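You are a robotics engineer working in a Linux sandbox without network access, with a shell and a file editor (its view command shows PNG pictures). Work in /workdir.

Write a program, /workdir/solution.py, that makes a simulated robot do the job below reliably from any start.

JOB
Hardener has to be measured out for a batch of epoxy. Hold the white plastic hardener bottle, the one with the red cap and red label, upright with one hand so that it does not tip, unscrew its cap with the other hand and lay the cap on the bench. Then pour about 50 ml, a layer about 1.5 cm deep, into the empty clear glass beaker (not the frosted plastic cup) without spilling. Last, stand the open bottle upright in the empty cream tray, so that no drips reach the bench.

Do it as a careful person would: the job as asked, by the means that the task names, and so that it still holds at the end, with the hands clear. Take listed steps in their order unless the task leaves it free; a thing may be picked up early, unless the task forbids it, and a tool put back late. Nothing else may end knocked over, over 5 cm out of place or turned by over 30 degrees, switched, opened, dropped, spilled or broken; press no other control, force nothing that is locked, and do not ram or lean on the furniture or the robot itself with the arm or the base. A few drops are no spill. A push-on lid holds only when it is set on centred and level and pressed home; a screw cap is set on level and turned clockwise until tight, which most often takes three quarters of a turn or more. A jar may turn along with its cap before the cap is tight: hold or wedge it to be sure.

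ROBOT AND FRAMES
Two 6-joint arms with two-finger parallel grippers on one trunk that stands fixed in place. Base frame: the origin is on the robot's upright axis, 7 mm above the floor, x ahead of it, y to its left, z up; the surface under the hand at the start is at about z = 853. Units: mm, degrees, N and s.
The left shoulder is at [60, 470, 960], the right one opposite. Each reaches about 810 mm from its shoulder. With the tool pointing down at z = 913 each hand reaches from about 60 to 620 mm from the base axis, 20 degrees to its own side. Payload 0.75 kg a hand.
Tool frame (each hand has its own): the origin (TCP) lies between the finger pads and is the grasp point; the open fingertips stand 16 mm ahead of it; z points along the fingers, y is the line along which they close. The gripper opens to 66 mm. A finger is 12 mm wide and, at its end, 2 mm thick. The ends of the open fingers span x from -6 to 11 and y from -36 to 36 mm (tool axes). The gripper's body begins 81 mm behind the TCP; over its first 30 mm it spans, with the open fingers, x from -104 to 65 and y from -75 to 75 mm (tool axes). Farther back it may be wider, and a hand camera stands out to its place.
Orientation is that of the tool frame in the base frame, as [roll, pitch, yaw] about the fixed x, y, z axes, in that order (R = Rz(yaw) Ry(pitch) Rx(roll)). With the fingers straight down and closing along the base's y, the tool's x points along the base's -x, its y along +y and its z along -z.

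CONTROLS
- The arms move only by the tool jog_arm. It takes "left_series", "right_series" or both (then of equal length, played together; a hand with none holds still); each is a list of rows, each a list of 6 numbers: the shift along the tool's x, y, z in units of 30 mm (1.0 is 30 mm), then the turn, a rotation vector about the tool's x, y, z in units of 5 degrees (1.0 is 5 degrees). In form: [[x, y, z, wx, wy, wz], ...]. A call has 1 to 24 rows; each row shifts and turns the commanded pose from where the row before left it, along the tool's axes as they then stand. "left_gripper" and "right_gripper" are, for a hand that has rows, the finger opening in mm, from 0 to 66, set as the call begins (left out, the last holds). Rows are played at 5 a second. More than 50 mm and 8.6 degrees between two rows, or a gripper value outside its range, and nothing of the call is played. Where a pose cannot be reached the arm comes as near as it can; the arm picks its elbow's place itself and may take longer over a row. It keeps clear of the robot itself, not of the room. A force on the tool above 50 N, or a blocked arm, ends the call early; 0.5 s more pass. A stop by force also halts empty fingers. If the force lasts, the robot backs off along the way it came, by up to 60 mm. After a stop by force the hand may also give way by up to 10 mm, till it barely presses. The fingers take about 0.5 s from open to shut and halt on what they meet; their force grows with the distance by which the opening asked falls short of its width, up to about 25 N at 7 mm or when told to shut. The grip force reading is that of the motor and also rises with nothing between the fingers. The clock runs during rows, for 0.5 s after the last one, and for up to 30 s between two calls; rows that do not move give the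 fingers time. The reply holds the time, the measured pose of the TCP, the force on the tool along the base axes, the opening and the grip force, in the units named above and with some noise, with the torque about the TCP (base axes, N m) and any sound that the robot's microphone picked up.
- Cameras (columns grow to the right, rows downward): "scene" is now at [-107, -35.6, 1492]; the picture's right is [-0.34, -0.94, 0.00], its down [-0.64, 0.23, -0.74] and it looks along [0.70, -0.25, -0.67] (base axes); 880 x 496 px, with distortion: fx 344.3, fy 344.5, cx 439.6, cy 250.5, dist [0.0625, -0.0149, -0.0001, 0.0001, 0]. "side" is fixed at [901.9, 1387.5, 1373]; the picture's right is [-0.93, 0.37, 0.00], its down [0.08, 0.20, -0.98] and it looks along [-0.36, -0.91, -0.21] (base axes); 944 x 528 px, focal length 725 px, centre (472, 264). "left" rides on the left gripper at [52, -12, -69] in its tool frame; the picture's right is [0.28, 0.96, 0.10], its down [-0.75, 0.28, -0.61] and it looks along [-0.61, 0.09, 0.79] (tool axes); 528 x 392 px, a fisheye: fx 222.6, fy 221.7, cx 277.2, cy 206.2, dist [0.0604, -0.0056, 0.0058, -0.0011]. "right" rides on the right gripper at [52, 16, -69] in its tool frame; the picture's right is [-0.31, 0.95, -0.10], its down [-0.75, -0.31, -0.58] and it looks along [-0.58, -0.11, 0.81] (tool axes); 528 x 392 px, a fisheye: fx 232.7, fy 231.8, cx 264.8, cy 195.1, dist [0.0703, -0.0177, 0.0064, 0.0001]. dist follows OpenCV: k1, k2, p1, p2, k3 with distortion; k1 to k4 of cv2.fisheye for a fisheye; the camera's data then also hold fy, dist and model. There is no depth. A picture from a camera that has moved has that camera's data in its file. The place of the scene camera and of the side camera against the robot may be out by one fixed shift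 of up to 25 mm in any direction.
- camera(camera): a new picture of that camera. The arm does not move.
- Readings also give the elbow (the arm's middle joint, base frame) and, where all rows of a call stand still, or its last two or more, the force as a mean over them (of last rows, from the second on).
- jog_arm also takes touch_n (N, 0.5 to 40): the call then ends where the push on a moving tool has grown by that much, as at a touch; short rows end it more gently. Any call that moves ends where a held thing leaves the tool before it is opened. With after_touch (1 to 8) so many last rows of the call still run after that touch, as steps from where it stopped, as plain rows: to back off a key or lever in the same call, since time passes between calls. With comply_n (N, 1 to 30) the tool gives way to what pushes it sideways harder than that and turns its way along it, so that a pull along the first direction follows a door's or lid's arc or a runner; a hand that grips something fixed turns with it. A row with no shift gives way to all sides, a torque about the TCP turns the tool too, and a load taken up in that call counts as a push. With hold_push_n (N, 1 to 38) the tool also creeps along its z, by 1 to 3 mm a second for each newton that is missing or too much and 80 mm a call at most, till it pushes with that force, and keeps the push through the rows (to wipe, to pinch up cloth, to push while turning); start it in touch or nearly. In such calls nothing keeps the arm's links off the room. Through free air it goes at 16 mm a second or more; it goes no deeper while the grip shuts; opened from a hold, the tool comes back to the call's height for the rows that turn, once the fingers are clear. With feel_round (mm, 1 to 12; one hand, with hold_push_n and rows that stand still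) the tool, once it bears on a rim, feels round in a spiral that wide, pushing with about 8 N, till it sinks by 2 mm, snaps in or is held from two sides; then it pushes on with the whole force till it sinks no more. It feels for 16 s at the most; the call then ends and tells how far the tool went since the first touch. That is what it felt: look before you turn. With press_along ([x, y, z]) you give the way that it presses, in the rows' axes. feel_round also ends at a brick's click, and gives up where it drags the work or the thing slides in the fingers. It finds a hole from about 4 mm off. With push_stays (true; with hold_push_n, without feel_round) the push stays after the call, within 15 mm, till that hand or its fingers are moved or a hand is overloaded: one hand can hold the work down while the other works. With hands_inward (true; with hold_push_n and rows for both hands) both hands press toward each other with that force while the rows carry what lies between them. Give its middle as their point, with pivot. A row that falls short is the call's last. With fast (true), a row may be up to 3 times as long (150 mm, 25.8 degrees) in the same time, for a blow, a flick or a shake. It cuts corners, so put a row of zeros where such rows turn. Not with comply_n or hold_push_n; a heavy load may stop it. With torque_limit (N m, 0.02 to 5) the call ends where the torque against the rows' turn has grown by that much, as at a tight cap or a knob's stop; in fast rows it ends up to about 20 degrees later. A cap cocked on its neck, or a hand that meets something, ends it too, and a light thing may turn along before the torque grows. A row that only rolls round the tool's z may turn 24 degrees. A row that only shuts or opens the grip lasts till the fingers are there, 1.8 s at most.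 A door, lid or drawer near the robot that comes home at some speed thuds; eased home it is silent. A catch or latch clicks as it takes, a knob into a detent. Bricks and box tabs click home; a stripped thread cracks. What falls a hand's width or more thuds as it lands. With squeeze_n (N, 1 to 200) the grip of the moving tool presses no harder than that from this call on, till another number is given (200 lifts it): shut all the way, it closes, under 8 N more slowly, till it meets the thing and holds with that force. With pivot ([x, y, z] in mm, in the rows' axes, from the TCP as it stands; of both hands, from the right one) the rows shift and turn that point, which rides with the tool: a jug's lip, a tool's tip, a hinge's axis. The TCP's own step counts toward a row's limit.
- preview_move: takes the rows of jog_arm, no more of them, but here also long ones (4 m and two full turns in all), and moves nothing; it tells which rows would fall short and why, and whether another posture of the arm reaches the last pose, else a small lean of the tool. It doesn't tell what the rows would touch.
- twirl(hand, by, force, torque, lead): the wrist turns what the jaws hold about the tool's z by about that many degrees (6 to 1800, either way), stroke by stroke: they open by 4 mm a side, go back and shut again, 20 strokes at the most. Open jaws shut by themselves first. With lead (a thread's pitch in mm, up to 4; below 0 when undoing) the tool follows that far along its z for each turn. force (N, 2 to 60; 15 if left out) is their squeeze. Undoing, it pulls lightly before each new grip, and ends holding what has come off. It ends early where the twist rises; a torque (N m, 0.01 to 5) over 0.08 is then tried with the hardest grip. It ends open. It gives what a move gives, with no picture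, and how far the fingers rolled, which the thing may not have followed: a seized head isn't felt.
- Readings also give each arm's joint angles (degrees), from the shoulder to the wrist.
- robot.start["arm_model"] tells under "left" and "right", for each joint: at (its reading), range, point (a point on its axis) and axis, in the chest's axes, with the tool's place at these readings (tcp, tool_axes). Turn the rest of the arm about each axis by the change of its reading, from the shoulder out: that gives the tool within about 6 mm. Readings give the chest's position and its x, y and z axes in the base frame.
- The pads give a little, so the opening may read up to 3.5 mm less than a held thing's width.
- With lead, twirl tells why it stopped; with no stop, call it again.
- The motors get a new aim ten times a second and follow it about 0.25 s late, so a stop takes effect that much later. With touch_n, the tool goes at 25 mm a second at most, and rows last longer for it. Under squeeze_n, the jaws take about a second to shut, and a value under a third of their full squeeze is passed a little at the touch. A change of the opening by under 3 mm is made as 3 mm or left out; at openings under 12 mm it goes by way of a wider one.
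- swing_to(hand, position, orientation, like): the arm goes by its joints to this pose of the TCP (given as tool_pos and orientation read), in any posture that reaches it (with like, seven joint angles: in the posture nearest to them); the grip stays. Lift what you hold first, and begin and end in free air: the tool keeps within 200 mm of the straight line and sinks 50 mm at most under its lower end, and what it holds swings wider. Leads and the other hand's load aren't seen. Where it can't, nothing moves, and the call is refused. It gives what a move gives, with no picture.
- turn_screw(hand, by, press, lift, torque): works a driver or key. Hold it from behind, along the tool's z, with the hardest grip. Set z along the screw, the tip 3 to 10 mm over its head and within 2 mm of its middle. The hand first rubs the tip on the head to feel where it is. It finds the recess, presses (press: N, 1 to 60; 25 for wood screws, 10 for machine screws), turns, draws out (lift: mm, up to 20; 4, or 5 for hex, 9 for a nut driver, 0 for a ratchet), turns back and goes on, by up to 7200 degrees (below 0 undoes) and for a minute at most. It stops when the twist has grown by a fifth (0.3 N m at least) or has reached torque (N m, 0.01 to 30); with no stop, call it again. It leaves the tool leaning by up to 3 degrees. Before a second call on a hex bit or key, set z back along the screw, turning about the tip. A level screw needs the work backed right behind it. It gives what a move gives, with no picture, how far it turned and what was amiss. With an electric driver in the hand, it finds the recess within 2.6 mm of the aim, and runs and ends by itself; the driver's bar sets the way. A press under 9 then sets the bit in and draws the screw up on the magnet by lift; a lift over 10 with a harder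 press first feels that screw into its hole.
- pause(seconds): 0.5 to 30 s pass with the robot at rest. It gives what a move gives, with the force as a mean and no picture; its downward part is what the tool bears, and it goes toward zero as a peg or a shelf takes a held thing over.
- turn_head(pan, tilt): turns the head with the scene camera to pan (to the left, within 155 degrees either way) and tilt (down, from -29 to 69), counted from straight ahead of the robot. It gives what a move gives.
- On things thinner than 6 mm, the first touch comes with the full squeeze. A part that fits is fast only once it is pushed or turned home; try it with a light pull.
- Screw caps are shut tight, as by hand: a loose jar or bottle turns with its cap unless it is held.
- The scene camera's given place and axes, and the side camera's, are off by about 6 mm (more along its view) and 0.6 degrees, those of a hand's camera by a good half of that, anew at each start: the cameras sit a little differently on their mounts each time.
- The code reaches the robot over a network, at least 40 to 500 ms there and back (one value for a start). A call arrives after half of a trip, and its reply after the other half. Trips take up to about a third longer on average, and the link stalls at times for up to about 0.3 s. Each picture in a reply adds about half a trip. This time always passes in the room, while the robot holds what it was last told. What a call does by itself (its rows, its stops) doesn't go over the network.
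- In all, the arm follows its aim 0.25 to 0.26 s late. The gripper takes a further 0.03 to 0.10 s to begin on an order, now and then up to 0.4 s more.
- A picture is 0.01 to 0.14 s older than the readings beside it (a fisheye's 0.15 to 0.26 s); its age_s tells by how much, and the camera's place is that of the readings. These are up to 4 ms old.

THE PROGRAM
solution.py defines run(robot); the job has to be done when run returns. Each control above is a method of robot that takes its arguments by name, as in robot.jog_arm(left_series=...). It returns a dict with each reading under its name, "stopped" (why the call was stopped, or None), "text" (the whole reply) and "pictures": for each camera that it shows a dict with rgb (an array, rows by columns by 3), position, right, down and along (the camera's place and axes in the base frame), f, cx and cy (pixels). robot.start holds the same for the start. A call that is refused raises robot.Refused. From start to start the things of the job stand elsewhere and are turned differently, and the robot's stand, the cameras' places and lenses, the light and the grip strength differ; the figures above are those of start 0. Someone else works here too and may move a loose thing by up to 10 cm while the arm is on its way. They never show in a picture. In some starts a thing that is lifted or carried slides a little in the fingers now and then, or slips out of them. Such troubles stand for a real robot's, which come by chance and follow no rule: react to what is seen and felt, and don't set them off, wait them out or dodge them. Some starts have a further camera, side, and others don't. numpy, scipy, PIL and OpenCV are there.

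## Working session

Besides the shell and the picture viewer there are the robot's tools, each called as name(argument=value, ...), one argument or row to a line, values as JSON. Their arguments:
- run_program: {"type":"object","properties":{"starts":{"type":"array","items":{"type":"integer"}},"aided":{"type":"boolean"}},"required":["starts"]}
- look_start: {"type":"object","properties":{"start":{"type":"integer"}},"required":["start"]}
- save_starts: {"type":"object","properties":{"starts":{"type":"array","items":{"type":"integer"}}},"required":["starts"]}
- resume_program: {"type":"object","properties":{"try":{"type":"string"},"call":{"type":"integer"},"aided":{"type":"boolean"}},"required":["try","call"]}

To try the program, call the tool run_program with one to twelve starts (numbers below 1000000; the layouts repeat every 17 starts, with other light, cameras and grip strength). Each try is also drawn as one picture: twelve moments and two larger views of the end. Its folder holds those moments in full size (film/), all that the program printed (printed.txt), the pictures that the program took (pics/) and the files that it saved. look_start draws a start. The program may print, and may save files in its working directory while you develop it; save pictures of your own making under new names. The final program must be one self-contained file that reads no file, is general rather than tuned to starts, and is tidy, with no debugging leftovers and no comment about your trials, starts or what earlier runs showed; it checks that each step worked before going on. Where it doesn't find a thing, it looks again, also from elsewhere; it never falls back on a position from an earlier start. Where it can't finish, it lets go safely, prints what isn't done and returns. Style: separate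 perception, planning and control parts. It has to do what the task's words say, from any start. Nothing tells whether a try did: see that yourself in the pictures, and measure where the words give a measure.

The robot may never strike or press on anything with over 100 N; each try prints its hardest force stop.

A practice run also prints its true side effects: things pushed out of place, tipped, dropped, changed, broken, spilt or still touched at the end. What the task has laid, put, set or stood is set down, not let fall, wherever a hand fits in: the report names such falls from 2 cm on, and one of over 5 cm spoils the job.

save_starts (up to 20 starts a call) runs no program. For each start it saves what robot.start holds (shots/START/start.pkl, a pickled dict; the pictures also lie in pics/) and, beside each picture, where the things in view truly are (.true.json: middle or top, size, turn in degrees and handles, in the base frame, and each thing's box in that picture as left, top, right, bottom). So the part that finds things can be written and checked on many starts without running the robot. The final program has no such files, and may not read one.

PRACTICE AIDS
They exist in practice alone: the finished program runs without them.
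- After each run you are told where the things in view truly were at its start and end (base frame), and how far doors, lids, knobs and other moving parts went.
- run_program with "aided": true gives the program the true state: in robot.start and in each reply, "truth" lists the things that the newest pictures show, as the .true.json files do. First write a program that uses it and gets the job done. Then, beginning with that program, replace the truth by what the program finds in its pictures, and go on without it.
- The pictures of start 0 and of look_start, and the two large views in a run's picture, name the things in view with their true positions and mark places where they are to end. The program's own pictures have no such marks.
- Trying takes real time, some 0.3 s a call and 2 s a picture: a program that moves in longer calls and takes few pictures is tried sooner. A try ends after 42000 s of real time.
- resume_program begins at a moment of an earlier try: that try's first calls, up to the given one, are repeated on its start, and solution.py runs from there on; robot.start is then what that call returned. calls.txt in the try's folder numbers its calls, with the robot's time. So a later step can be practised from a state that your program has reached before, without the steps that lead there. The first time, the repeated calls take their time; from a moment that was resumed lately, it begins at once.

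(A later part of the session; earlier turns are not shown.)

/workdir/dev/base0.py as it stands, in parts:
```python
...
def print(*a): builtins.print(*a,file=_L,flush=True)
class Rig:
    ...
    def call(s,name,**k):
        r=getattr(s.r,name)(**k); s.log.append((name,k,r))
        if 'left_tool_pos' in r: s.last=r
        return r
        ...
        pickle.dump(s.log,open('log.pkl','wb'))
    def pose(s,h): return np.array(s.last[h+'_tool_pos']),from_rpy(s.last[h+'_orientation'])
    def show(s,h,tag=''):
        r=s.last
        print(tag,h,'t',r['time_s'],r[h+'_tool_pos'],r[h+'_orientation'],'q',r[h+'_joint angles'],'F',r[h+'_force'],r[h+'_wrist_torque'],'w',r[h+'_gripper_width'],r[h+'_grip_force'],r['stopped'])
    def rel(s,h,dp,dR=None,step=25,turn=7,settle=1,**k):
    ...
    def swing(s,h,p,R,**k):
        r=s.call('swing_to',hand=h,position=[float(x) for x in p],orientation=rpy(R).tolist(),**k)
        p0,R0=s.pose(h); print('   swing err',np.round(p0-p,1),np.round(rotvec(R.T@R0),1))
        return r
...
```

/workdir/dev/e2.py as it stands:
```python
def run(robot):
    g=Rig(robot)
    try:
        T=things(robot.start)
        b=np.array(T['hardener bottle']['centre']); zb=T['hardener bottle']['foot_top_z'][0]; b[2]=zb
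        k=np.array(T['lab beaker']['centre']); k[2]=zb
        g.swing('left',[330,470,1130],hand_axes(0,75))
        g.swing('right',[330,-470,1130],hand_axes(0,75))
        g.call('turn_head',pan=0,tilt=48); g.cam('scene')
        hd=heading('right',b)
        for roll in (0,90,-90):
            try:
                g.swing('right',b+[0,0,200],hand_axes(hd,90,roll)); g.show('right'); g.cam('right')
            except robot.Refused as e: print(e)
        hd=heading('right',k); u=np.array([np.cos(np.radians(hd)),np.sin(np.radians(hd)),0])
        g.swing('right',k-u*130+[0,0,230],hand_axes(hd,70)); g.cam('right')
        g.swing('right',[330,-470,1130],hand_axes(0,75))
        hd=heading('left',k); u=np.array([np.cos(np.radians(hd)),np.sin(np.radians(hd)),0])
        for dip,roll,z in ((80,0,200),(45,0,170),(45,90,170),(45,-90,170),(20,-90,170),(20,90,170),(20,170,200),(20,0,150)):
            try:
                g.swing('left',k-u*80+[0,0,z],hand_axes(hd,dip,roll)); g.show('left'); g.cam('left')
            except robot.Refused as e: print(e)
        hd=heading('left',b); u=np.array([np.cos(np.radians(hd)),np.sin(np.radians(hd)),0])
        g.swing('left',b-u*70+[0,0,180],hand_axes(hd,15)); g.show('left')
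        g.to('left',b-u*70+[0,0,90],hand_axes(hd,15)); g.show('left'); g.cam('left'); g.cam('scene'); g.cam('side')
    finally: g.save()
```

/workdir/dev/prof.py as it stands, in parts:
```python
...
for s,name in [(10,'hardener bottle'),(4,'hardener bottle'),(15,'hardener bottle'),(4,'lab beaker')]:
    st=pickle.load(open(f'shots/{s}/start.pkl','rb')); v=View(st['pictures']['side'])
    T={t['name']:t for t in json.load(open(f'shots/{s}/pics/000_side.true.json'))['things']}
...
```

```bash
cd /workdir; cat > dev/mont.py <<'E'
import sys,glob,cv2,numpy as np
# usage: mont.py cols width out files...
def mont(ims,cols,w,out):
    h=max(int(i.shape[0]*w/i.shape[1]) for i in ims)
    rows=(len(ims)+cols-1)//cols
    W=np.zeros((rows*h,cols*w,3),np.uint8)
    for i,im in enumerate(ims):
        im=cv2.resize(im,(w,int(im.shape[0]*w/im.shape[1])),interpolation=cv2.INTER_AREA if im.shape[1]>w else cv2.INTER_CUBIC)
        W[i//cols*h:i//cols*h+im.shape[0],i%cols*w:i%cols*w+w]=im
    cv2.imwrite(out,W)
if __name__=='__main__':
    ims=[]
    for f in sys.argv[4:]:
        im=cv2.imread(f); cv2.putText(im,f.split('/')[-1][:-4],(5,18),0,0.6,(0,255,0),2); ims.append(im)
    mont(ims,int(sys.argv[1]),int(sys.argv[2]),sys.argv[3])
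E
python3 dev/mont.py 4 400 pics/z.png $(ls runs/004_start13/pics/*_{right,left}.png | grep -v 000_ | sort); cut -c1-170 runs/004_start13/dev.txt; ls runs/004_start13/pics | tail -6
```

```text
   swing err [ 3.1  0.4 -4.9] [-0.2  1.7  0.1]
   swing err [ 3.3  1.1 -5.8] [-0.   1.4 -0.1]
   swing err [-0.7 -3.1 -5.3] [-0.1  0.7  0.2]
 right t 6.1 [327.3, -198.1, 1061.7] [179.9, -0.7, -134.5] q [45.4, 4.7, 0.0, 83.9, 0.1, 92.2, -0.1] F [-11.5, -11.9, -9.6] [0.15, -0.03, 0.0] w 66.0 0.0 None
   swing err [-0.9 -2.  -5. ] [ 0.8  0.1 -0.2]
 right t 8.2 [327.1, -197.0, 1062.0] [-179.2, -0.1, 135.9] q [45.6, 4.9, 0.0, 83.6, 0.1, 92.3, 89.7] F [-11.9, -12.1, -8.0] [0.21, -0.25, 0.01] w 66.0 0.2 None
   swing err [-0.8 -1.7 -5.2] [-1.  -0.1  0.1]
 right t 11.5 [327.2, -196.7, 1061.8] [179.0, 0.1, -44.4] q [45.6, 5.0, 0.0, 83.5, 0.0, 92.5, -90.0] F [-6.0, -5.0, -1.6] [-0.3, 0.12, -0.01] w 66.0 0.0 None
   swing err [ 0.4 -2.3 -8.7] [ 0.1  1.5 -0.1]
   swing err [ 5.3  1.2 -5.4] [ 0.   1.2 -0.3]
   swing err [-1.3  4.5 -6.4] [-0.1  1.3 -0.4]
 left t 17.4 [333.9, 181.8, 1060.6] [-180.0, 8.7, 133.6] q [46.4, 1.5, 0.0, 88.5, 0.0, 81.3, -0.1] F [-10.2, 11.9, -7.2] [0.34, 0.26, -0.02] w 66.0 0.1 None
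   swing err [  1.   -1.5 -10.7] [0.  1.9 0.3]
 left t 19.4 [336.2, 175.8, 1026.3] [179.7, 43.1, 132.8] q [46.8, -14.6, 0.0, 122.7, 0.1, 28.8, -0.4] F [9.6, -12.4, 3.5] [0.3, 0.2, 0.01] w 66.0 0.1 None
   swing err [  1.5  -0.6 -11. ] [ 1.6  0.3 -0.3]
 left t 21.5 [336.7, 176.7, 1026.0] [136.6, 0.0, 43.6] q [46.8, -14.7, 0.0, 123.1, -0.7, 28.3, -89.1] F [10.1, -10.6, 3.6] [0.33, 0.27, 0.03] w 66.0 0.2 None
   swing err [  1.1  -0.4 -10.9] [-1.6 -0.3  0.2]
 left t 24.7 [336.3, 176.9, 1026.1] [-136.6, 0.3, -136.7] q [46.8, -14.8, 0.0, 123.1, -0.6, 28.3, 90.3] F [8.7, -6.1, -0.9] [-0.19, -0.09, 0.0] w 66.0 0.0 None
   swing err [  1.   -2.  -10.6] [-1.7 -0.  -0.1]
 left t 26.5 [336.2, 175.3, 1026.4] [-111.7, -0.1, -136.7] q [46.9, -17.4, 0.0, 140.5, 0.6, -11.3, 89.5] F [9.9, -11.8, 0.1] [0.29, 0.3, 0.03] w 66.0 0.0 None
   swing err [ 0.8 -0.9 -9.8] [ 1.6  0.2 -0.1]
 left t 29.7 [336.0, 176.4, 1027.2] [111.6, 0.0, 43.4] q [46.9, -17.7, 0.0, 140.6, 1.4, -11.3, -91.3] F [7.8, -10.0, -3.5] [-0.19, -0.16, 0.01] w 66.0 0.1 None
   swing err [ -0.5   1.1 -17.2] [ 0.4 -2.4 -0.3]
 left t 31.7 [334.7, 178.4, 1049.8] [156.6, -65.4, -21.4] q [46.6, -20.9, 0.0, 137.8, -3.5, -4.5, -166.4] F [1.4, 0.3, -12.3] [-0.25, -0.31, -0.06] w 66.0 0.1 None
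   swing err [ 0.5  0.5 -1.1] [-0.3  0.3  0.4]
 left t 34.8 [335.7, 177.8, 1015.9] [178.7, 69.7, 132.2] q [46.9, -16.1, 0.0, 142.8, 1.4, -16.3, -1.8] F [1.0, 0.8, 7.2] [0.3, 0.12, -0.08] w 66.0 0.1 None
   swing err [  0.2   3.  -10.9] [-0.   1.4 -0.2]
 left t 36.8 [302.0, -127.1, 1036.1] [-179.5, 73.6, 112.5] q [67.9, 24.0, 0.0, 89.1, -0.6, -6.7, 0.7] F [-8.7, 18.8, -1.5] [-0.37, -0.12, 0.03] w 66.0 0.1 None
   err [ 2.3 -4.6  6.1] [-0.4 -0.8  0. ]
 left t 38.4 [304.1, -134.7, 963.1] [179.5, 75.8, 111.8] q [68.1, 32.4, 0.0, 92.0, 1.1, -20.1, -1.1] F [1.9, -1.9, 6.2] [0.35, 0.19, 0.0] w 66.0 0.2 None
037_left.json
037_left.png
038_scene.json
038_scene.png
039_side.json
039_side.png
```

View /workdir/pics/z.png

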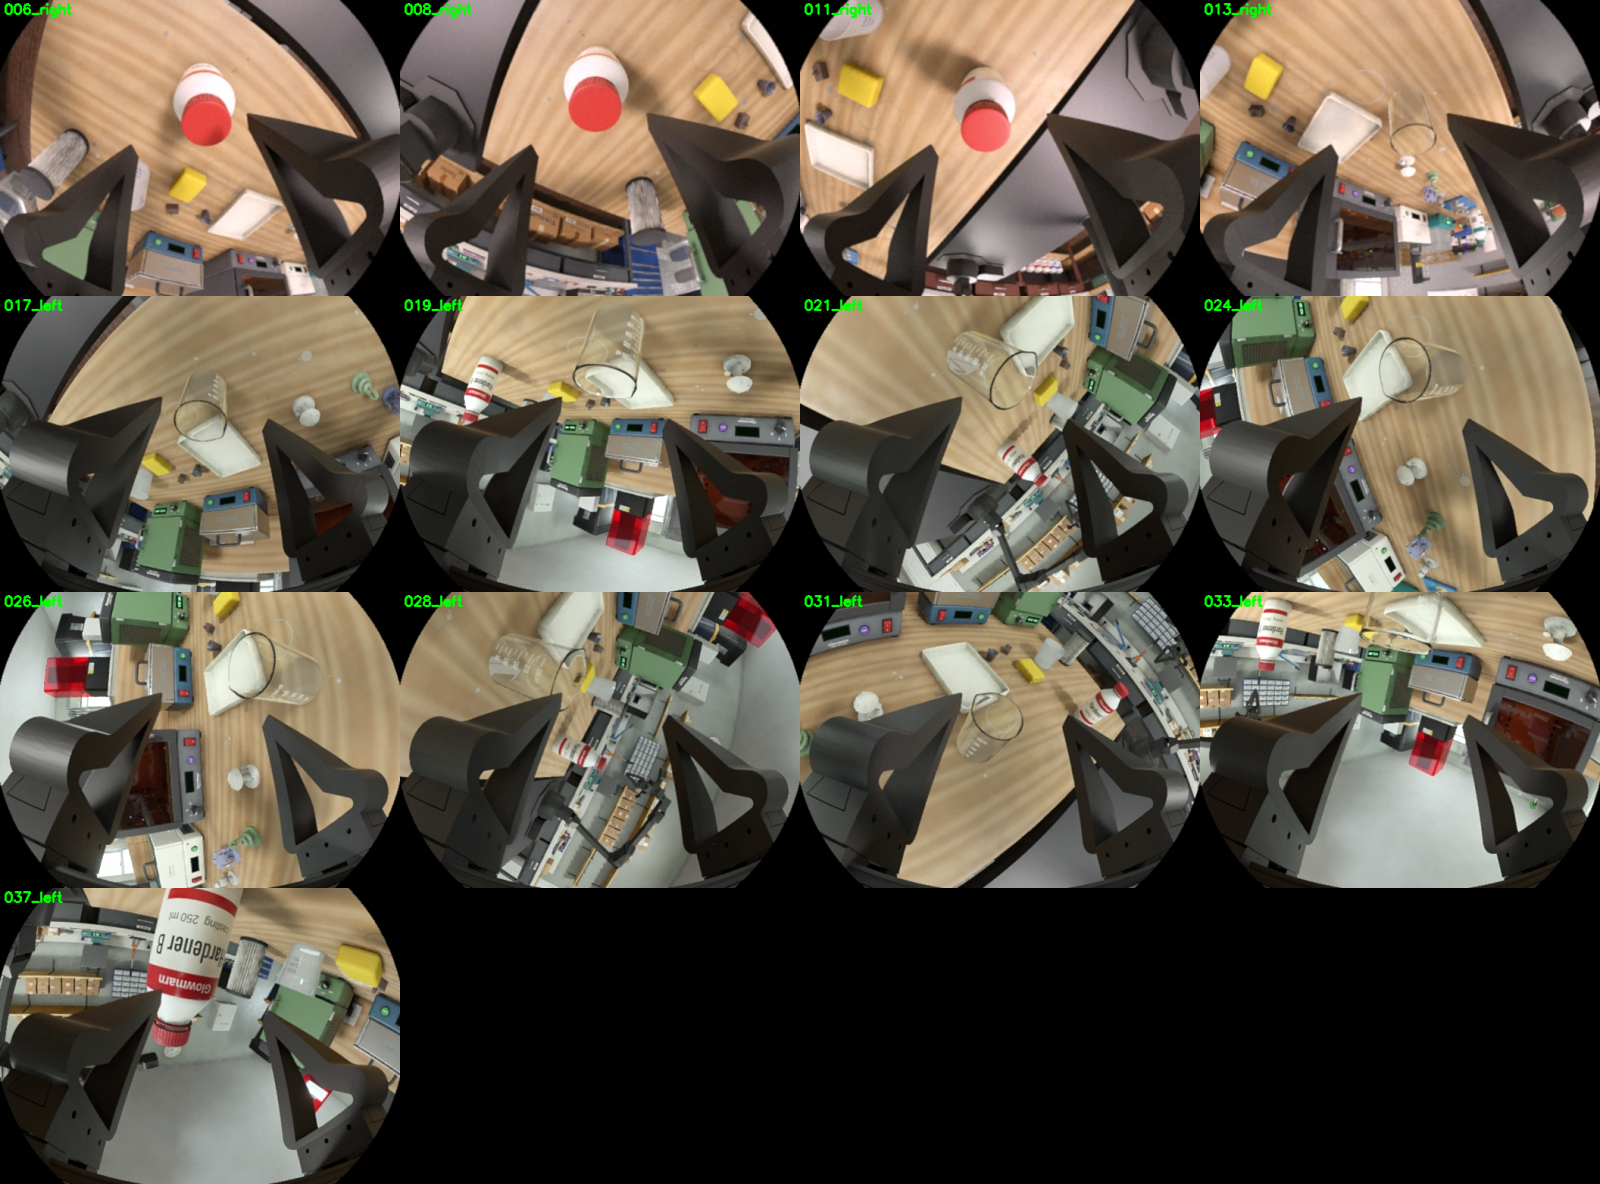

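```bash
cd /workdir; python3 - <<'E'
import cv2,glob,numpy as np
d='runs/004_start13/pics/'
a=cv2.imread(d+'031_left.png')[40:240,130:330]
b=cv2.imread(d+'037_left.png')[0:240,130:370][::-1,::-1]
c=cv2.imread(d+'011_right.png')[130:270,0:140]
e=cv2.imread(d+'039_side.png')
f=cv2.imread(sorted(glob.glob('runs/004_start4/pics/*side.png'))[-1])
top=np.hstack([cv2.resize(x,(600,600),interpolation=cv2.INTER_CUBIC) for x in (a,b,c)])
bot=np.hstack([cv2.resize(x,(900,503)) for x in (e,f)])
cv2.imwrite('pics/z.png',np.vstack([top,bot]))
E
```

```text
(no output)
```

View /workdir/pics/z.png

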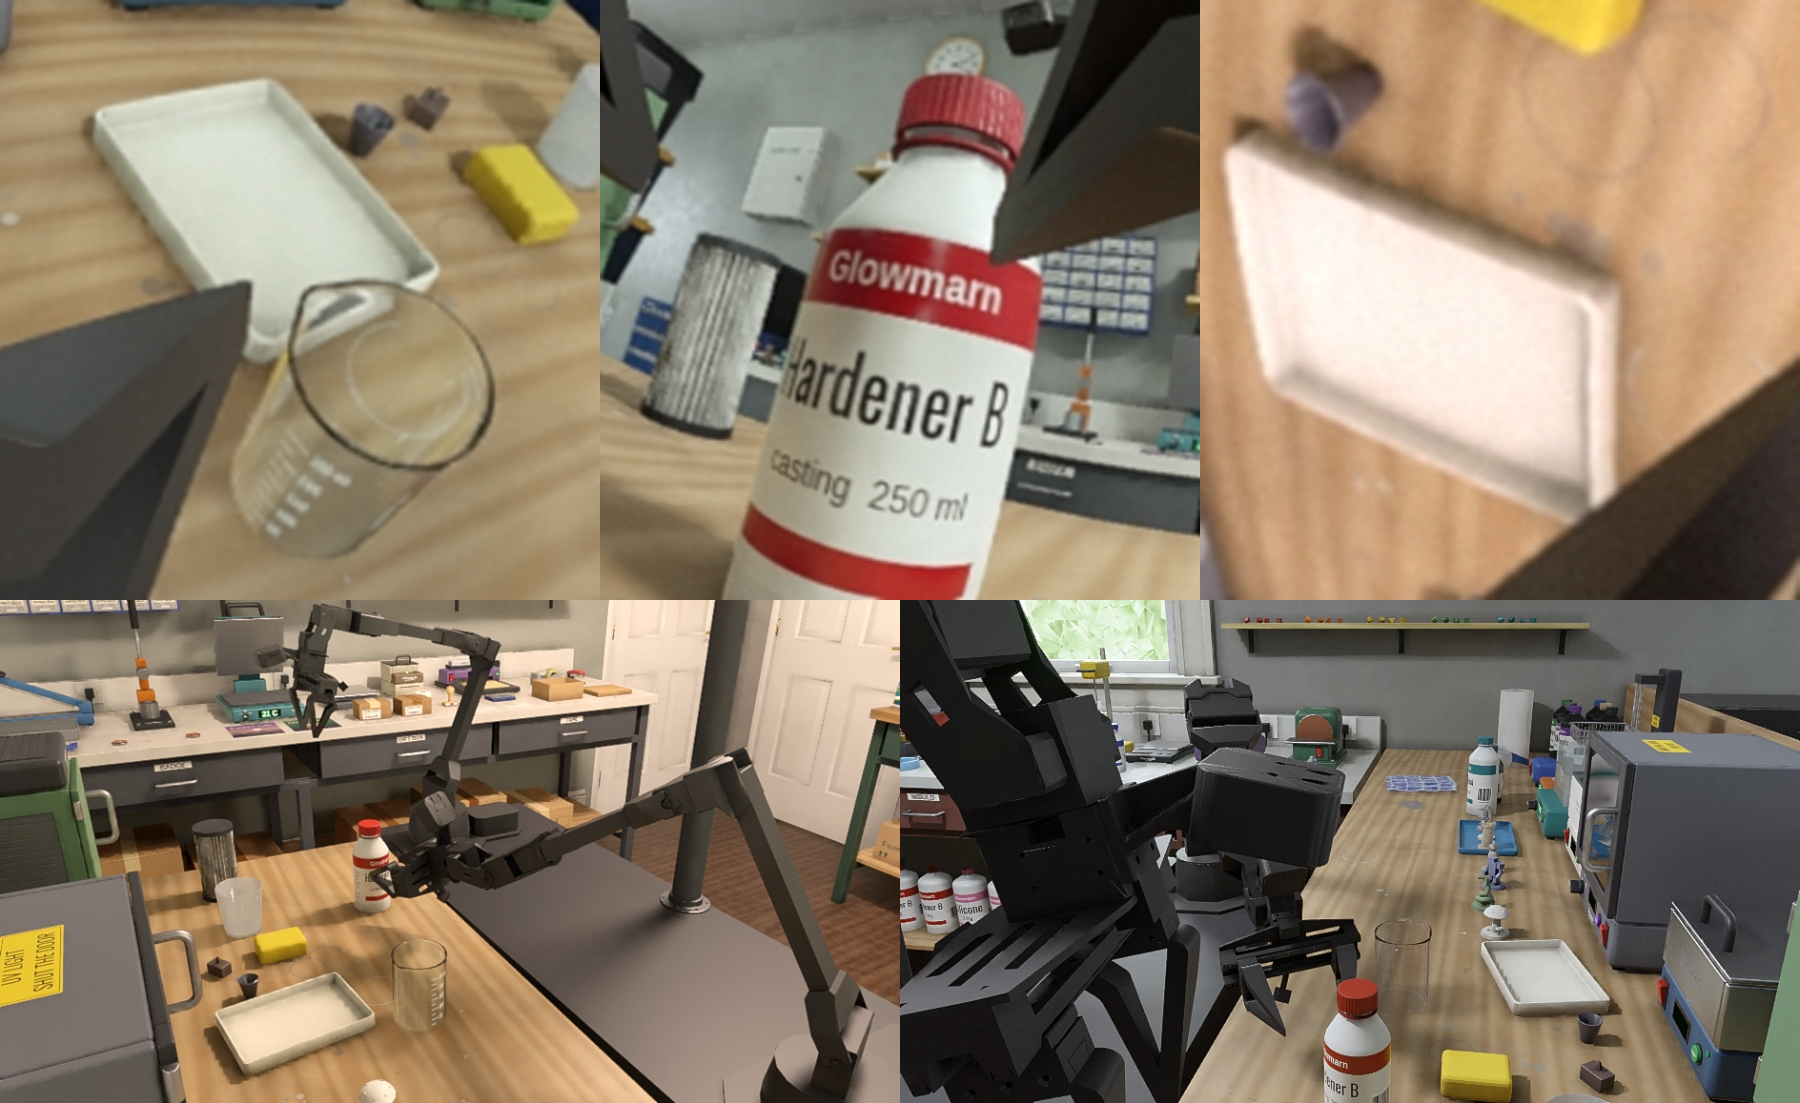

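```bash
cd /workdir/dev; cat > p00_head.py <<'E'
"""Measure out hardener: open the bottle, pour 50 ml into the beaker, stand the bottle in the tray.

Units are mm, degrees, N and ml. The parts are: geometry, perception, planning, control, the job.
"""
from dataclasses import dataclass
from functools import cached_property

import cv2
import numpy as np
from scipy.spatial.transform import Rotation

# ======================================================================================
# Geometry
# ======================================================================================

UP = np.array([0.0, 0.0, 1.0])

BOTTLE_RADIUS, BOTTLE_HEIGHT, MOUTH_RADIUS = 30.0, 148.0, 14.5
BOTTLE_PROFILE = ((0, 28), (2, 30), (100, 30), (105, 28.8), (128, 16.5))  # (height, radius)
LABEL_BAND = (78.0, 98.0)
NECK_RING = ((129.5, 17.2), (131.5, 17.2))
CAP_RADIUS, CAP_HEIGHT, CAP_TOP = 18.0, 16.0, 151.5
BEAKER_RADIUS, BEAKER_HEIGHT = 34.5, 94.0
TRAY_HALF, TRAY_HEIGHT, TRAY_CORNER = np.array([85.0, 60.0]), 20.0, 9.0


def unit(v):
    v = np.asarray(v, float)
    return v / np.maximum(np.linalg.norm(v, axis=-1, keepdims=True), 1e-12)


def turn(vector):
    """Rotation matrix (or matrices) of a rotation vector in degrees."""
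    return Rotation.from_rotvec(np.asarray(vector, float), degrees=True).as_matrix()


def turn_vector(matrix):
    return Rotation.from_matrix(matrix).as_rotvec(degrees=True)


def turn_between(a, b):
    """The smallest rotation that takes direction a to direction b."""
    return turn(unit(np.cross(a, b)) * angle_between(a, b))


def angle_between(a, b):
    return float(np.degrees(np.arctan2(np.linalg.norm(np.cross(a, b)), np.dot(a, b))))


def bearing(v):
    return float(np.degrees(np.arctan2(v[1], v[0])))


def level(heading):
    """Horizontal unit vector with the given bearing."""
    return np.array([np.cos(np.radians(heading)), np.sin(np.radians(heading)), 0.0])


def hand_axes(heading, dip, roll=0.0):
    """Tool axes with the fingers along a bearing, dipped below level and rolled about themselves."""
    return turn([0, 0, heading]) @ turn([0, 90 + dip, 0]) @ turn([0, 0, roll])


def circle(height, radius, count=48):
    a = np.linspace(0, 2 * np.pi, count, endpoint=False)
    return np.c_[radius * np.cos(a), radius * np.sin(a), np.full(count, float(height))]


class Pose:
    """A place and three axes."""

    def __init__(self, place=(0, 0, 0), axes=None):
        self.place = np.array(place, float)
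        self.axes = np.eye(3) if axes is None else np.array(axes, float)

    def __matmul__(self, other):
        return Pose(self.outward(other.place), self.axes @ other.axes)

    def inverse(self):
        return Pose(-self.place @ self.axes, self.axes.T)

    def outward(self, points):
        return np.asarray(points, float) @ self.axes.T + self.place

    def inward(self, points):
        return (np.asarray(points, float) - self.place) @ self.axes

    def shifted(self, by):
        return Pose(self.place + by, self.axes)

    @property
    def z(self):
        return self.axes[:, 2]


E
cat > p10_view.py <<'E'
# ======================================================================================
# Perception
# ======================================================================================

RED_EDGE, PALE_EDGE, ANY_EDGE, DARK_LINE = range(4)


def blur(image, sigma):
    return cv2.GaussianBlur(image, (0, 0), sigma)


def sample(image, pixels):
    """Bilinear samples at a 2D array of pixels; zero outside of the picture."""
    return cv2.remap(image, np.clip(pixels, -1e4, 1e4).astype(np.float32), None, cv2.INTER_LINEAR)


def gradient(image):
    return np.stack([cv2.Scharr(image, -1, 1, 0), cv2.Scharr(image, -1, 0, 1)], -1) / 32


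class View:
    """A picture with its lens and the pose of its camera."""

    def __init__(self, picture, correction=Pose()):
        self.rgb = np.asarray(picture["rgb"], np.float32)
        u, _, vt = np.linalg.svd(np.array([picture[k] for k in ("right", "down", "along")], float).T)
        self.pose = correction @ Pose(picture["position"], u @ vt)
        self.focal = np.array([picture["f"], picture.get("fy", picture["f"])], float)
        self.centre = np.array([picture["cx"], picture["cy"]], float)
        self.fisheye = picture.get("model") == "fisheye"
        self.lens = np.r_[picture.get("dist", []), np.zeros(5)][:5]
        self._blurred = {}

    def project(self, points):
        x, y, z = np.moveaxis(self.pose.inward(points), -1, 0)
        k = self.lens
        if self.fisheye:
            radius = np.maximum(np.hypot(x, y), 1e-9)
            angle = np.minimum(np.arctan2(radius, z), 1.7)
            s = angle * angle
            gain = angle * (1 + s * (k[0] + s * (k[1] + s * (k[2] + s * k[3])))) / radius
            u, v = x * gain, y * gain
        else:
            x, y = x / np.maximum(z, 1), y / np.maximum(z, 1)
            s = np.minimum(x * x + y * y, 2.5)
            gain = 1 + s * (k[0] + s * (k[1] + s * k[4]))
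            u = x * gain + 2 * k[2] * x * y + k[3] * (s + 2 * x * x)
            v = y * gain + 2 * k[3] * x * y + k[2] * (s + 2 * y * y)
        return np.stack([u, v], -1) * self.focal + self.centre

    def shows(self, pixels):
        size = np.array(self.rgb.shape[1::-1])
        return np.all((pixels > 2) & (pixels < size - 3), axis=-1)

    @cached_property
    def _fields(self):
        """For each kind of edge, its direction at every pixel, scaled by its clarity (0 to 1).

        Edges without a bright and a dark side are stored by their doubled angle.
        """
        image = blur(self.rgb, 0.8)
        red, green, blue = np.moveaxis(image, -1, 0)
        light = blur(image.mean(2), 5)[..., None] + 40
        gx, gy = np.moveaxis(gradient(image), -1, 0)
        spread = np.stack([(gx * gx - gy * gy).mean(2), 2 * (gx * gy).mean(2)], -1)
        spread /= np.sqrt(np.linalg.norm(spread, axis=-1, keepdims=True)) + 1e-6
        bend = gradient(gradient(image.mean(2)))
        valley = np.stack([bend[..., 0, 0] - bend[..., 1, 1], 2 * bend[..., 0, 1]], -1)
        valley *= (bend[..., 0, 0] + bend[..., 1, 1] > 0)[..., None]
        fields = []
        for field, faint in ((-gradient(red - 2 * green + blue), 0.04), (gradient(red - blue), 0.025),
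                             (spread, 0.025), (valley, 0.012)):
            field = field / light
            strongest = cv2.dilate(np.linalg.norm(field, axis=-1), np.ones((5, 5), np.uint8))
            fields.append(field / np.hypot(strongest, faint)[..., None])
        return fields

    def edge_match(self, kinds, pixels, normals, sigma=0):
        """How well the picture shows each expected edge; pixels is (tries, edges, 2)."""
        match = np.zeros(pixels.shape[:2], np.float32)
        for kind in np.unique(kinds):
            if (kind, sigma) not in self._blurred:
                field = self._fields[kind]
                self._blurred[kind, sigma] = blur(field, sigma) * np.float32(np.hypot(1, sigma / 1.2)) if sigma else field
            own = kinds == kind
            nx, ny = normals[own].T
            wanted = np.c_[nx, ny] if kind in (RED_EDGE, PALE_EDGE) else np.c_[nx * nx - ny * ny, 2 * nx * ny]
            match[:, own] = (sample(self._blurred[kind, sigma], pixels[:, own]) * wanted).sum(-1)
        return match


# An outline is an array with one row for each piece of edge: point (3), tangent (3), kind.
# Seen from the eye, the thing lies to the right of the tangent.

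def edge_rows(points, tangents, kind):
    return np.c_[points, unit(tangents), np.broadcast_to(kind, len(points))]


def flatten(points, eye, towards):
    """Perspective coordinates of points for an eye that looks at a given place."""
    local = (points - eye) @ turn_between(UP, towards - eye + [1e-3, 0, 0])
    return (1000 * local[:, :2] / np.maximum(local[:, 2:], 1)).astype(np.float32)


def silhouette(cloud, eye, kind, count):
    flat = flatten(cloud, eye, cloud.mean(0))
    hull = cv2.convexHull(flat, returnPoints=False)[:, 0]
    hull = np.r_[hull, hull[0]]
    run = np.r_[0, np.cumsum(np.linalg.norm(np.diff(flat[hull], axis=0), axis=1))]
    at = (np.arange(count) + 0.5) * run[-1] / count

    def along(s):
        return np.stack([np.interp(s, run, c) for c in cloud[hull].T], -1)

    half = 0.3 * run[-1] / count
    return edge_rows(along(at), along(at + half) - along(at - half), kind)


def outside(outline, cloud, eye):
    """The part of an outline that is not seen against a convex solid."""
    hull = cv2.convexHull(flatten(cloud, eye, cloud.mean(0)))
    flat = flatten(outline[:, :3], eye, cloud.mean(0))
    return outline[[cv2.pointPolygonTest(hull, tuple(map(float, p)), False) < 0 for p in flat]]


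def ring(height, radius, kind, count, sense=1):
    points = circle(height, radius, count)
    return edge_rows(points, sense * np.cross(UP, points), kind)


def facing(outline, eye):
    """The part of a ring on an upright cylinder that faces the eye."""
    points = outline[:, :3]
    return outline[(unit(points * [1, 1, 0]) * unit(eye - points)).sum(1) > 0.25]


def lathe(profile):
    return np.vstack([circle(height, radius) for height, radius in profile])


def bottle_outline(eye, capped=True):
    body = lathe(BOTTLE_PROFILE)
    head = lathe(NECK_RING + (((CAP_TOP - CAP_HEIGHT, CAP_RADIUS), (CAP_TOP - 1, CAP_RADIUS), (CAP_TOP, CAP_RADIUS - 1))
                              if capped else ((BOTTLE_HEIGHT, MOUTH_RADIUS),)))
    sides = outside(silhouette(body, eye, ANY_EDGE, 90), head, eye)
    top = silhouette(head, eye, RED_EDGE if capped else ANY_EDGE, 50)
    if eye[2] < NECK_RING[0][0]:
        top = outside(top, body, eye)
    bands = [facing(ring(height, BOTTLE_RADIUS, RED_EDGE, 48, sense), eye) for height, sense in zip(LABEL_BAND, (-1, 1))]
    return np.vstack([sides, top] + bands)


def beaker_outline(eye):
    walls = silhouette(lathe(((0, BEAKER_RADIUS - 1), (BEAKER_HEIGHT, BEAKER_RADIUS - 1))), eye, ANY_EDGE, 40)
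    return np.vstack([ring(BEAKER_HEIGHT, BEAKER_RADIUS, DARK_LINE, 64), walls[walls[:, 2] < BEAKER_HEIGHT - 5]])


def tray_outline(eye):
    corner = np.vstack([circle(height, TRAY_CORNER, 16) for height in (1, TRAY_HEIGHT)])
    reach = TRAY_HALF - TRAY_CORNER
    cloud = np.vstack([corner + [sx * reach[0], sy * reach[1], 0] for sx in (-1, 1) for sy in (-1, 1)])
    return silhouette(cloud, eye, PALE_EDGE, 80)


def place_outline(view, shape, pose):
    """The visible outline of a thing: its points, their normals in the picture and their kinds."""
    outline = shape(pose.inward(view.pose.place))
    points = pose.outward(outline[:, :3])
    pixels = view.project(points)
    tangents = unit(view.project(points + 0.1 * outline[:, 3:6] @ pose.axes.T) - pixels)
    seen = view.shows(pixels)
    return points[seen], (tangents[:, ::-1] * [1, -1])[seen], outline[seen, 6].astype(int)


def nudged(pose, step, pivot):
    """The pose after a shift (3) and a turn (3) about a pivot."""
    rotation = turn(step[3:])
    return Pose(pivot + rotation @ (pose.place - pivot) + step[:3], rotation @ pose.axes)


def pixel_slopes(view, points, freedom, pivot):
    """Pixels of the points and how they move with each row of freedom."""
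    pixels = view.project(points)
    moves = freedom[:, None, :3] + np.cross(np.radians(freedom[:, None, 3:]), points - pivot)
    return pixels, (view.project(points + 1e-3 * moves) - pixels) * 1e3


def search_pose(view, shape, pose, freedom, pivot, rng):
    """Coarse to fine random search for the pose whose outline lies best on the edges."""
    spread, total = np.eye(len(freedom)), np.zeros(len(freedom))
    for sigma in (6, 4, 2.5, 1.5, 1):
        points, normals, kinds = place_outline(view, shape, pose)
        if len(points) < 12:
            break
        pixels, slopes = pixel_slopes(view, points, freedom, pivot)
        if sigma > 1 and np.sqrt((slopes ** 2).sum(0).mean()) < sigma:
            continue
        best = np.zeros(len(freedom))
        for _ in range(2):
            tries = rng.multivariate_normal(best, spread, 1200)
            score = view.edge_match(kinds, pixels + np.tensordot(tries, slopes, 1), normals, sigma).mean(1)
            elite = tries[np.argsort(0.004 * ((tries + total) ** 2).sum(1) - score)[:40]]
            best, spread = elite[:15].mean(0), 1.6 * np.atleast_2d(np.cov(elite.T)) + 0.01 * spread
        pose, total = nudged(pose, best @ freedom, pivot), total + best
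    return pose, total


def fit_pose(view, shape, guess, freedom, pivot=None, attempts=2):
    """Fit a shape to a picture, from a guess.

    Each row of freedom is a likely shift (3) and turn (3). Returns the pose and the share of the
    outline that the picture confirms.
    """
    pivot = guess.place if pivot is None else pivot
    freedom = np.asarray(freedom, float)
    offsets = np.arange(-3, 3.01, 0.125)
    found = (guess, 0.0)
    for attempt in range(attempts):
        pose, total = search_pose(view, shape, guess, freedom, pivot, np.random.default_rng(attempt))
        support = 0.0
        for tolerance in (2.5, 2, 1.5, 1.5, 1.2, 1.2, 1.2):
            points, normals, kinds = place_outline(view, shape, pose)
            if len(points) < 12:
                break
            pixels, slopes = pixel_slopes(view, points, freedom, pivot)
            match = view.edge_match(kinds, pixels + offsets[:, None, None] * normals, normals)
            gaps = offsets[match.argmax(0)]
            weights = np.clip(2 * match.max(0) - 0.5, 0, 1) * np.clip(1 - (gaps / (1.5 * tolerance)) ** 2, 0, 1) ** 2
            rows = (slopes * normals).sum(-1)
            step = np.linalg.solve((rows * weights) @ rows.T + np.eye(len(rows)), rows @ (weights * gaps) - total)
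            pose, total, support = nudged(pose, step @ freedom, pivot), total + step, float(weights.mean())
        if support > found[1]:
            found = (pose, support)
    return found


E
cat > dv.py <<'E'
import sys,glob,pickle,json,os,time
sys.path.insert(0,'/workdir/dev')
for _f in sorted(glob.glob('/workdir/dev/p[0-9][0-9]_*.py')): exec(compile(open(_f).read(),_f,'exec'))
from mont import mont
np.set_printoptions(precision=1,suppress=True,linewidth=200)
def tool(r,h): return Pose(r[h+'_tool_pos'],Rotation.from_euler('xyz',r[h+'_orientation'],degrees=True).as_matrix())
def truth_of(r): return {t['name']:t for t in r['truth']}
def tpose(t): return Pose([*t['centre'][:2],t['foot_top_z'][0]],turn([0,0,t['yaw']]))
def overlay(view,items,S=2,crop=None,text=None):
    im=cv2.resize(view.rgb.astype(np.uint8)[...,::-1],None,fx=S,fy=S,interpolation=cv2.INTER_CUBIC); allp=[]
    for shape,pose in items:
        P,N,K=place_outline(view,shape,pose); px=(view.project(P)+0.5)*S-0.5; allp.append(px)
        for p,n,k in zip(px,N,K):
            cv2.circle(im,tuple(np.round(p*16).astype(int)),16,[(0,255,0),(255,0,0),(255,0,255),(0,255,255)][k],-1,cv2.LINE_AA,4)
    if crop is not None and len(np.vstack(allp)):
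        a=np.vstack(allp); c=(a.min(0)+a.max(0))/2; h=int((a.max(0)-a.min(0)).max()/2+crop*S)
        im=cv2.getRectSubPix(im,(2*h,2*h),(float(c[0]),float(c[1])))
    if text: cv2.putText(im,text,(5,int(im.shape[0]/16)),0,im.shape[0]/600,(0,255,0),max(1,im.shape[0]//350))
    return im
E
cat > cal.py <<'E'
from dv import *
ims=[]
for run in ['004_start4','004_start13','004_start8']:
    log=pickle.load(open(f'../runs/{run}/log.pkl','rb')); T=truth_of(log[0][2]); print(run)
    objs=[(bottle_outline,tpose(T['hardener bottle'])),(beaker_outline,tpose(T['lab beaker'])@Pose([-2,0,0])),(tray_outline,tpose(T['finished tray']))]
    bp=Pose(T['resin bench']['top'],turn([0,0,T['resin bench']['yaw']]))
    def bench(eye):
        a=np.c_[np.linspace(-200,740,60),np.full(60,-300),np.zeros(60)]; b=np.c_[np.full(20,750),np.linspace(-290,100,20),np.zeros(20)]
        o=[edge_rows(b,np.tile([0,1,0],(20,1)),ANY_EDGE)]
        if eye[1]>-310:o.append(edge_rows(a,np.tile([1,0,0],(60,1)),ANY_EDGE))
        return np.vstack(o)
    def world(eye):
        out=[]
        for sh,p in objs:
            o=sh(p.inward(eye)); out.append(np.c_[p.outward(o[:,:3]),o[:,3:6]@p.axes.T,o[:,6]])
        return np.vstack(out)
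    for name,k,r in log:
        if 'left_tool_pos' in r: last=r
        for c,pic in r.get('pictures',{}).items():
            if c=='side': continue
            v=View(pic); t0=time.time()
            if c=='scene':
                P,s=fit_pose(v,world,Pose(),np.diag([12,12,12,.6,.6,.6]),v.pose.place); m=np.array([400,0,900.]); print('scene',P.outward(m)-m,turn_vector(P.axes),round(s,2)); continue
            tp=tool(last,c)
            P,s=fit_pose(v,world,Pose(),np.diag([7,7,7,3,3,3.]),tp.place,4)
            true=P.inverse()@tp
            print(c,np.array(last[c+'_joint angles'])[[0,1,3,4,5,6]],'dp base',true.place-tp.place,'tool',tp.inward(true.place),'rot base',turn_vector(true.axes@tp.axes.T),'tool',turn_vector(tp.axes.T@true.axes),round(s,2))
            if run=='004_start13': ims.append(overlay(v,[(world,P)]))
mont([ims[i] for i in (0,2,4,7,12,14)],3,660,'../pics/z.png')
E
python3 cal.py
```

```text
004_start4
scene [ 1.5 -1.7 -8.8] [ 0.3 -0.3  0.9] 0.67
right [ 59.8  15.3  49.9   0.1 115.5  59.6] dp base [-7.5  3.3  1.9] tool [ 7.5  3.3 -1.9] rot base [-0.2 -0.6  2.6] tool [ 0.2 -0.6 -2.6] 0.43
left [ 59.9  17.9  46.    0.  116.7  59.8] dp base [9.4 3.6 1.5] tool [-9.3  3.6 -1.5] rot base [ 0.6 -1.7 -2.4] tool [-0.6 -1.7  2.4] 0.61
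scene [ 1.8 -0.7 -7.7] [ 0.4 -0.3  0.9] 0.73
right [43.2 20.3 63.7  0.  96.8  0. ] dp base [-0.4 -1.7 -0.8] tool [ 1.5 -1.   0.9] rot base [-0.5  0.7  3.9] tool [-0.1  0.8 -3.9] 0.61
right [43.3 20.6 63.2  0.  97.  89.6] dp base [-0.3 -0.2 -1.2] tool [ 0.  -0.4  1.2] rot base [-0.2  0.2  4.2] tool [ 0.3 -0.  -4.2] 0.83
right [ 43.4  20.7  63.2  -0.1  97.2 -89.8] dp base [ 1.2 -2.1 -0.3] tool [2.3 0.6 0.3] rot base [-0.8  0.9  3.9] tool [-1.2  0.  -3.9] 0.49
right [56.3 23.4 55.6  0.  82.3 -0.4] dp base [ 2.  -0.5 -0.2] tool [-0.6 -1.9  0.5] rot base [-1.1  0.4  2.8] tool [-0.6  1.2 -2.8] 0.61
left [46.3 11.4 77.1  0.  82.6  0. ] dp base [12.6 -1.   0.5] tool [-9.4  8.4  1. ] rot base [ 0.9 -1.6 -3.3] tool [-1.2 -0.5  3.6] 0.37
left [ 46.5  -4.3 114.5   0.   27.4   0.1] dp base [ 5.9 -2.3  5. ] tool [-7.6  2.7  0.2] rot base [ 0.7 -2.8 -3.4] tool [ 0.5 -1.5  4.2] 0.37
left [ 46.5  -4.5 115.   -0.1  26.6 -89.7] dp base [ -1.1 -10.7   2.3] tool [-8.2  6.7  3.1] rot base [ 1.4 -3.1 -3.9] tool [-1.1 -0.2  5. ] 0.5
left [ 46.5  -4.6 115.1   0.   26.4  90. ] dp base [ 2.8  2.6 -2.5] tool [-3.8  1.7  1.9] rot base [ 1.3 -2.8 -3.2] tool [1.  0.1 4.3] 0.61
left [ 46.5  -6.4 132.3   0.7 -13.7  89.3] dp base [-2.9 -3.9 -2.4] tool [4.8 1.9 1.7] rot base [ 1.2 -2.5 -3.9] tool [0.9 2.6 3.9] 0.61
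left [ 46.5  -6.5 132.7   0.3 -14.3 -90.4] dp base [ -8.  -11.6   4.9] tool [-13.8   5.6   0.9] rot base [ 1.6 -3.4 -3.7] tool [-1.1 -2.1  4.7] 0.52
left [  46.6   -9.8  129.9   -0.7   -7.7 -169. ] dp base [-8.2 -7.5 -3.6] tool [-5.3 10.3  1.2] rot base [ 1.8 -3.1 -3.4] tool [-1.9  0.4  4.5] 0.59
left [ 46.5  -5.5 134.4   0.  -18.5  -0.3] dp base [-2.  -6.3  6.6] tool [-7.3 -5.7  0.7] rot base [ 1.7 -3.2 -3.3] tool [ 1.9 -1.   4.5] 0.51
left [ 62.2  31.9  95.2  -0.3 -22.6   0.4] dp base [-10.7  -3.6  -2.4] tool [  2.8 -11.1  -1.2] rot base [-2.1 -5.7 -2.9] tool [ 1.8 -4.5  4.6] 0.52
scene [ 2.4 -0.9 -8.1] [ 0.3 -0.4  0.9] 0.68
004_start13
scene [-8.2 -1.5 -3.1] [-0.3  0.  -0. ] 0.69
right [ 49.    1.3  67.2   0.1 112.2  49. ] dp base [ 7.4 -4.4 -2.9] tool [-7.4 -4.4  2.8] rot base [-2.5  0.4  1.2] tool [ 2.5  0.4 -1.1] 0.56
left [ -0.1 -18.8  89.3   0.1 110.1  -0.2] dp base [10.3 -0.1  1.4] tool [-10.3  -0.1  -1.5] rot base [-4.7  0.2 -1.6] tool [4.7 0.2 1.7] 0.46
scene [-8.8 -2.  -1.9] [-0.2  0.   0.2] 0.68
right [45.4  4.7 83.9  0.1 92.2 -0.1] dp base [ 7.7 -4.4 -2.6] tool [-2.2 -8.6  2.5] rot base [-2.8  0.4  1.7] tool [ 1.7  2.3 -1.7] 0.58
right [45.6  4.9 83.6  0.1 92.3 89.7] dp base [ 5.7 -7.7 -2.9] tool [-9.5 -1.5  2.9] rot base [-2.5  0.3  2.8] tool [ 2.  -1.6 -2.7] 0.75
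right [ 45.6   5.   83.5   0.   92.5 -90. ] dp base [ 1.5 -1.3 -2.8] tool [ 2.  -0.2  2.8] rot base [-3.   0.3  2. ] tool [-2.4  1.9 -1.9] 0.5
right [60.6 27.3 47.6  0.  86.7 -0.3] dp base [12.4 -3.8 -1.6] tool [ -2.  -12.7   2.4] rot base [-2.8  1.1  2.1] tool [-0.3  3.  -2.2] 0.57
left [46.4  1.5 88.5  0.  81.3 -0.1] dp base [ 3.1  2.3 13.9] tool [ -2.6   3.8 -13.7] rot base [-0.6  2.8 -3.4] tool [3.  1.5 3. ] 0.27
left [ 46.8 -14.6 122.7   0.1  28.8  -0.4] dp base [3.5 3.6 6.3] tool [-4.1  5.1 -4.8] rot base [-2.3  2.   1.4] tool [ 1.3 -0.3 -3. ] 0.49
left [ 46.8 -14.7 123.1  -0.7  28.3 -89.1] dp base [3.2 6.4 3.1] tool [ 6.8  0.3 -3.9] rot base [-3.   1.9  1.4] tool [-0.9 -1.5 -3.4] 0.54
left [ 46.8 -14.8 123.1  -0.6  28.3  90.3] dp base [5.8 7.3 7.8] tool [-9.3 -4.4 -6.5] rot base [-3.7  2.7  1.8] tool [ 0.8  2.1 -4.4] 0.62
left [ 46.9 -17.4 140.5   0.6 -11.3  89.5] dp base [12.8 16.2  7. ] tool [-20.4  -5.4  -5.4] rot base [-2.3  2.   3.6] tool [ 0.3 -2.3 -4.1] 0.63
left [ 46.9 -17.7 140.6   1.4 -11.3 -91.3] dp base [ 9.1 13.5  1.7] tool [15.9  0.3 -4. ] rot base [-2.4  1.   3.1] tool [-1.1  2.  -3.4] 0.45
left [  46.6  -20.9  137.8   -3.5   -4.5 -166.4] dp base [10.  12.9  4.2] tool [  5.7 -15.3  -3.9] rot base [-2.7  1.9  2.1] tool [ 0.6  0.8 -3.8] 0.58
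left [ 46.9 -16.1 142.8   1.4 -16.3  -1.8] dp base [ 7.7 11.3  3.9] tool [-2.6 13.4 -4. ] rot base [-1.8  0.5  3. ] tool [-2.3 -1.  -2.5] 0.42
left [ 68.1  32.4  92.    1.1 -20.1  -1.1] dp base [14.4 15.8 -0. ] tool [ 2.3 19.3 -8.9] rot base [-5.7  0.5  3.1] tool [-2.4 -5.1 -3.3] 0.53
scene [-9.1 -2.1 -1.7] [-0.2  0.1  0.1] 0.66
004_start8
scene [16.3 -9.7 12.7] [ 0.1 -0.   0.1] 0.68
right [ 50.    9.7  58.4  -0.1 112.4  49.9] dp base [-1.5  1.1 -0.9] tool [1.5 1.1 0.9] rot base [2.5 1.4 3.1] tool [-2.5  1.4 -3.1] 0.49
left [ 60.4  26.4  32.8  -0.1 121.7  60.4] dp base [-4.5  5.6  7.9] tool [ 4.5  5.7 -7.8] rot base [-0.1  1.2  4. ] tool [ 0.2  1.3 -4. ] 0.66
scene [17.  -6.4 13.2] [ 0.1 -0.1  0.1] 0.7
right [49.2  0.3 91.2 -0.1 89.2 -0.1] dp base [-2.2  3.9 -1.1] tool [-1.5  4.2  1.1] rot base [3.1 1.3 1.7] tool [-3.  -1.5 -1.7] 0.67
right [49.3  0.3 91.1 -0.1 89.2 89.5] dp base [-3.8 -0.7 -2.1] tool [ 2.4 -2.9  2.2] rot base [3.1 1.4 0.2] tool [-1.5  3.  -0.3] 0.79
right [ 49.4   0.5  90.9  -0.2  89.4 -89.6] dp base [-6.5  5.7 -0.8] tool [-8.6  0.   0.8] rot base [3.3 2.2 1.9] tool [ 1.  -3.8 -2. ] 0.53
right [60.  27.2 49.7  0.  84.2 -0.3] dp base [-6.6  4.9 -2.2] tool [-0.2  8.1  2.4] rot base [2.3 0.5 1.5] tool [-2.  -1.7 -0.9] 0.62
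left [45.7  2.6 89.2  0.1 79.5 -0.2] dp base [-8.5  3.6  6.9] tool [ 7.4 -3.6 -8.1] rot base [-0.7  1.5  4.8] tool [ 0.8  0.5 -5. ] 0.35
left [ 46.1 -12.8 123.2  -0.1  26.7   0.1] dp base [-8.5  4.   2.6] tool [ 4.7 -3.3 -7.9] rot base [-2.   3.3  4.2] tool [-0.1  0.9 -5.7] 0.53
left [ 46.  -13.1 123.7   0.5  25.9 -90.5] dp base [-5.2  8.5  3.4] tool [ 2.1 -4.7 -9.1] rot base [-2.4  3.   4.4] tool [ 0.3  0.3 -5.8] 0.54
left [ 46.  -13.1 123.7   0.   26.   89.8] dp base [-6.2  2.8  6.8] tool [ 2.5 -0.1 -9.2] rot base [-2.3  3.5  3.6] tool [-0.8  0.5 -5.4] 0.62
left [ 46.  -15.  140.7  -0.9 -13.7  91.2] dp base [-0.7  8.8  3.9] tool [-5.6 -1.1 -7.8] rot base [-2.1  3.8  3.7] tool [-1.1 -1.9 -5.3] 0.63
left [ 46.  -15.1 140.9  -0.9 -14.2 -88.9] dp base [-4.1 11.  -1.3] tool [ 4.6 -5.2 -9.5] rot base [-2.9  3.6  3.6] tool [ 0.4  1.7 -5.6] 0.5
left [  46.   -18.8  138.2    1.6   -7.1 -171.5] dp base [-2.7  7.3  1.3] tool [-0.9 -3.3 -7.1] rot base [-3.2  3.4  2.7] tool [ 0.8  0.  -5.4] 0.56
left [ 46.1 -13.4 142.7  -0.2 -18.8  -0.2] dp base [-4.6  4.7 -2.3] tool [ 4.4 -0.1 -5.3] rot base [-2.2  3.8  3.2] tool [-1.5  1.1 -5.1] 0.46
left [ 70.6  31.7  95.3  -0.1 -22.7   0.2] dp base [ 2.1 11.2 -3.5] tool [ 5.8  5.7 -8.7] rot base [-4.3  4.1  1.6] tool [-0.3 -2.7 -5.5] 0.49
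scene [17.1 -6.5 13.1] [ 0.1 -0.1  0.1] 0.68
```

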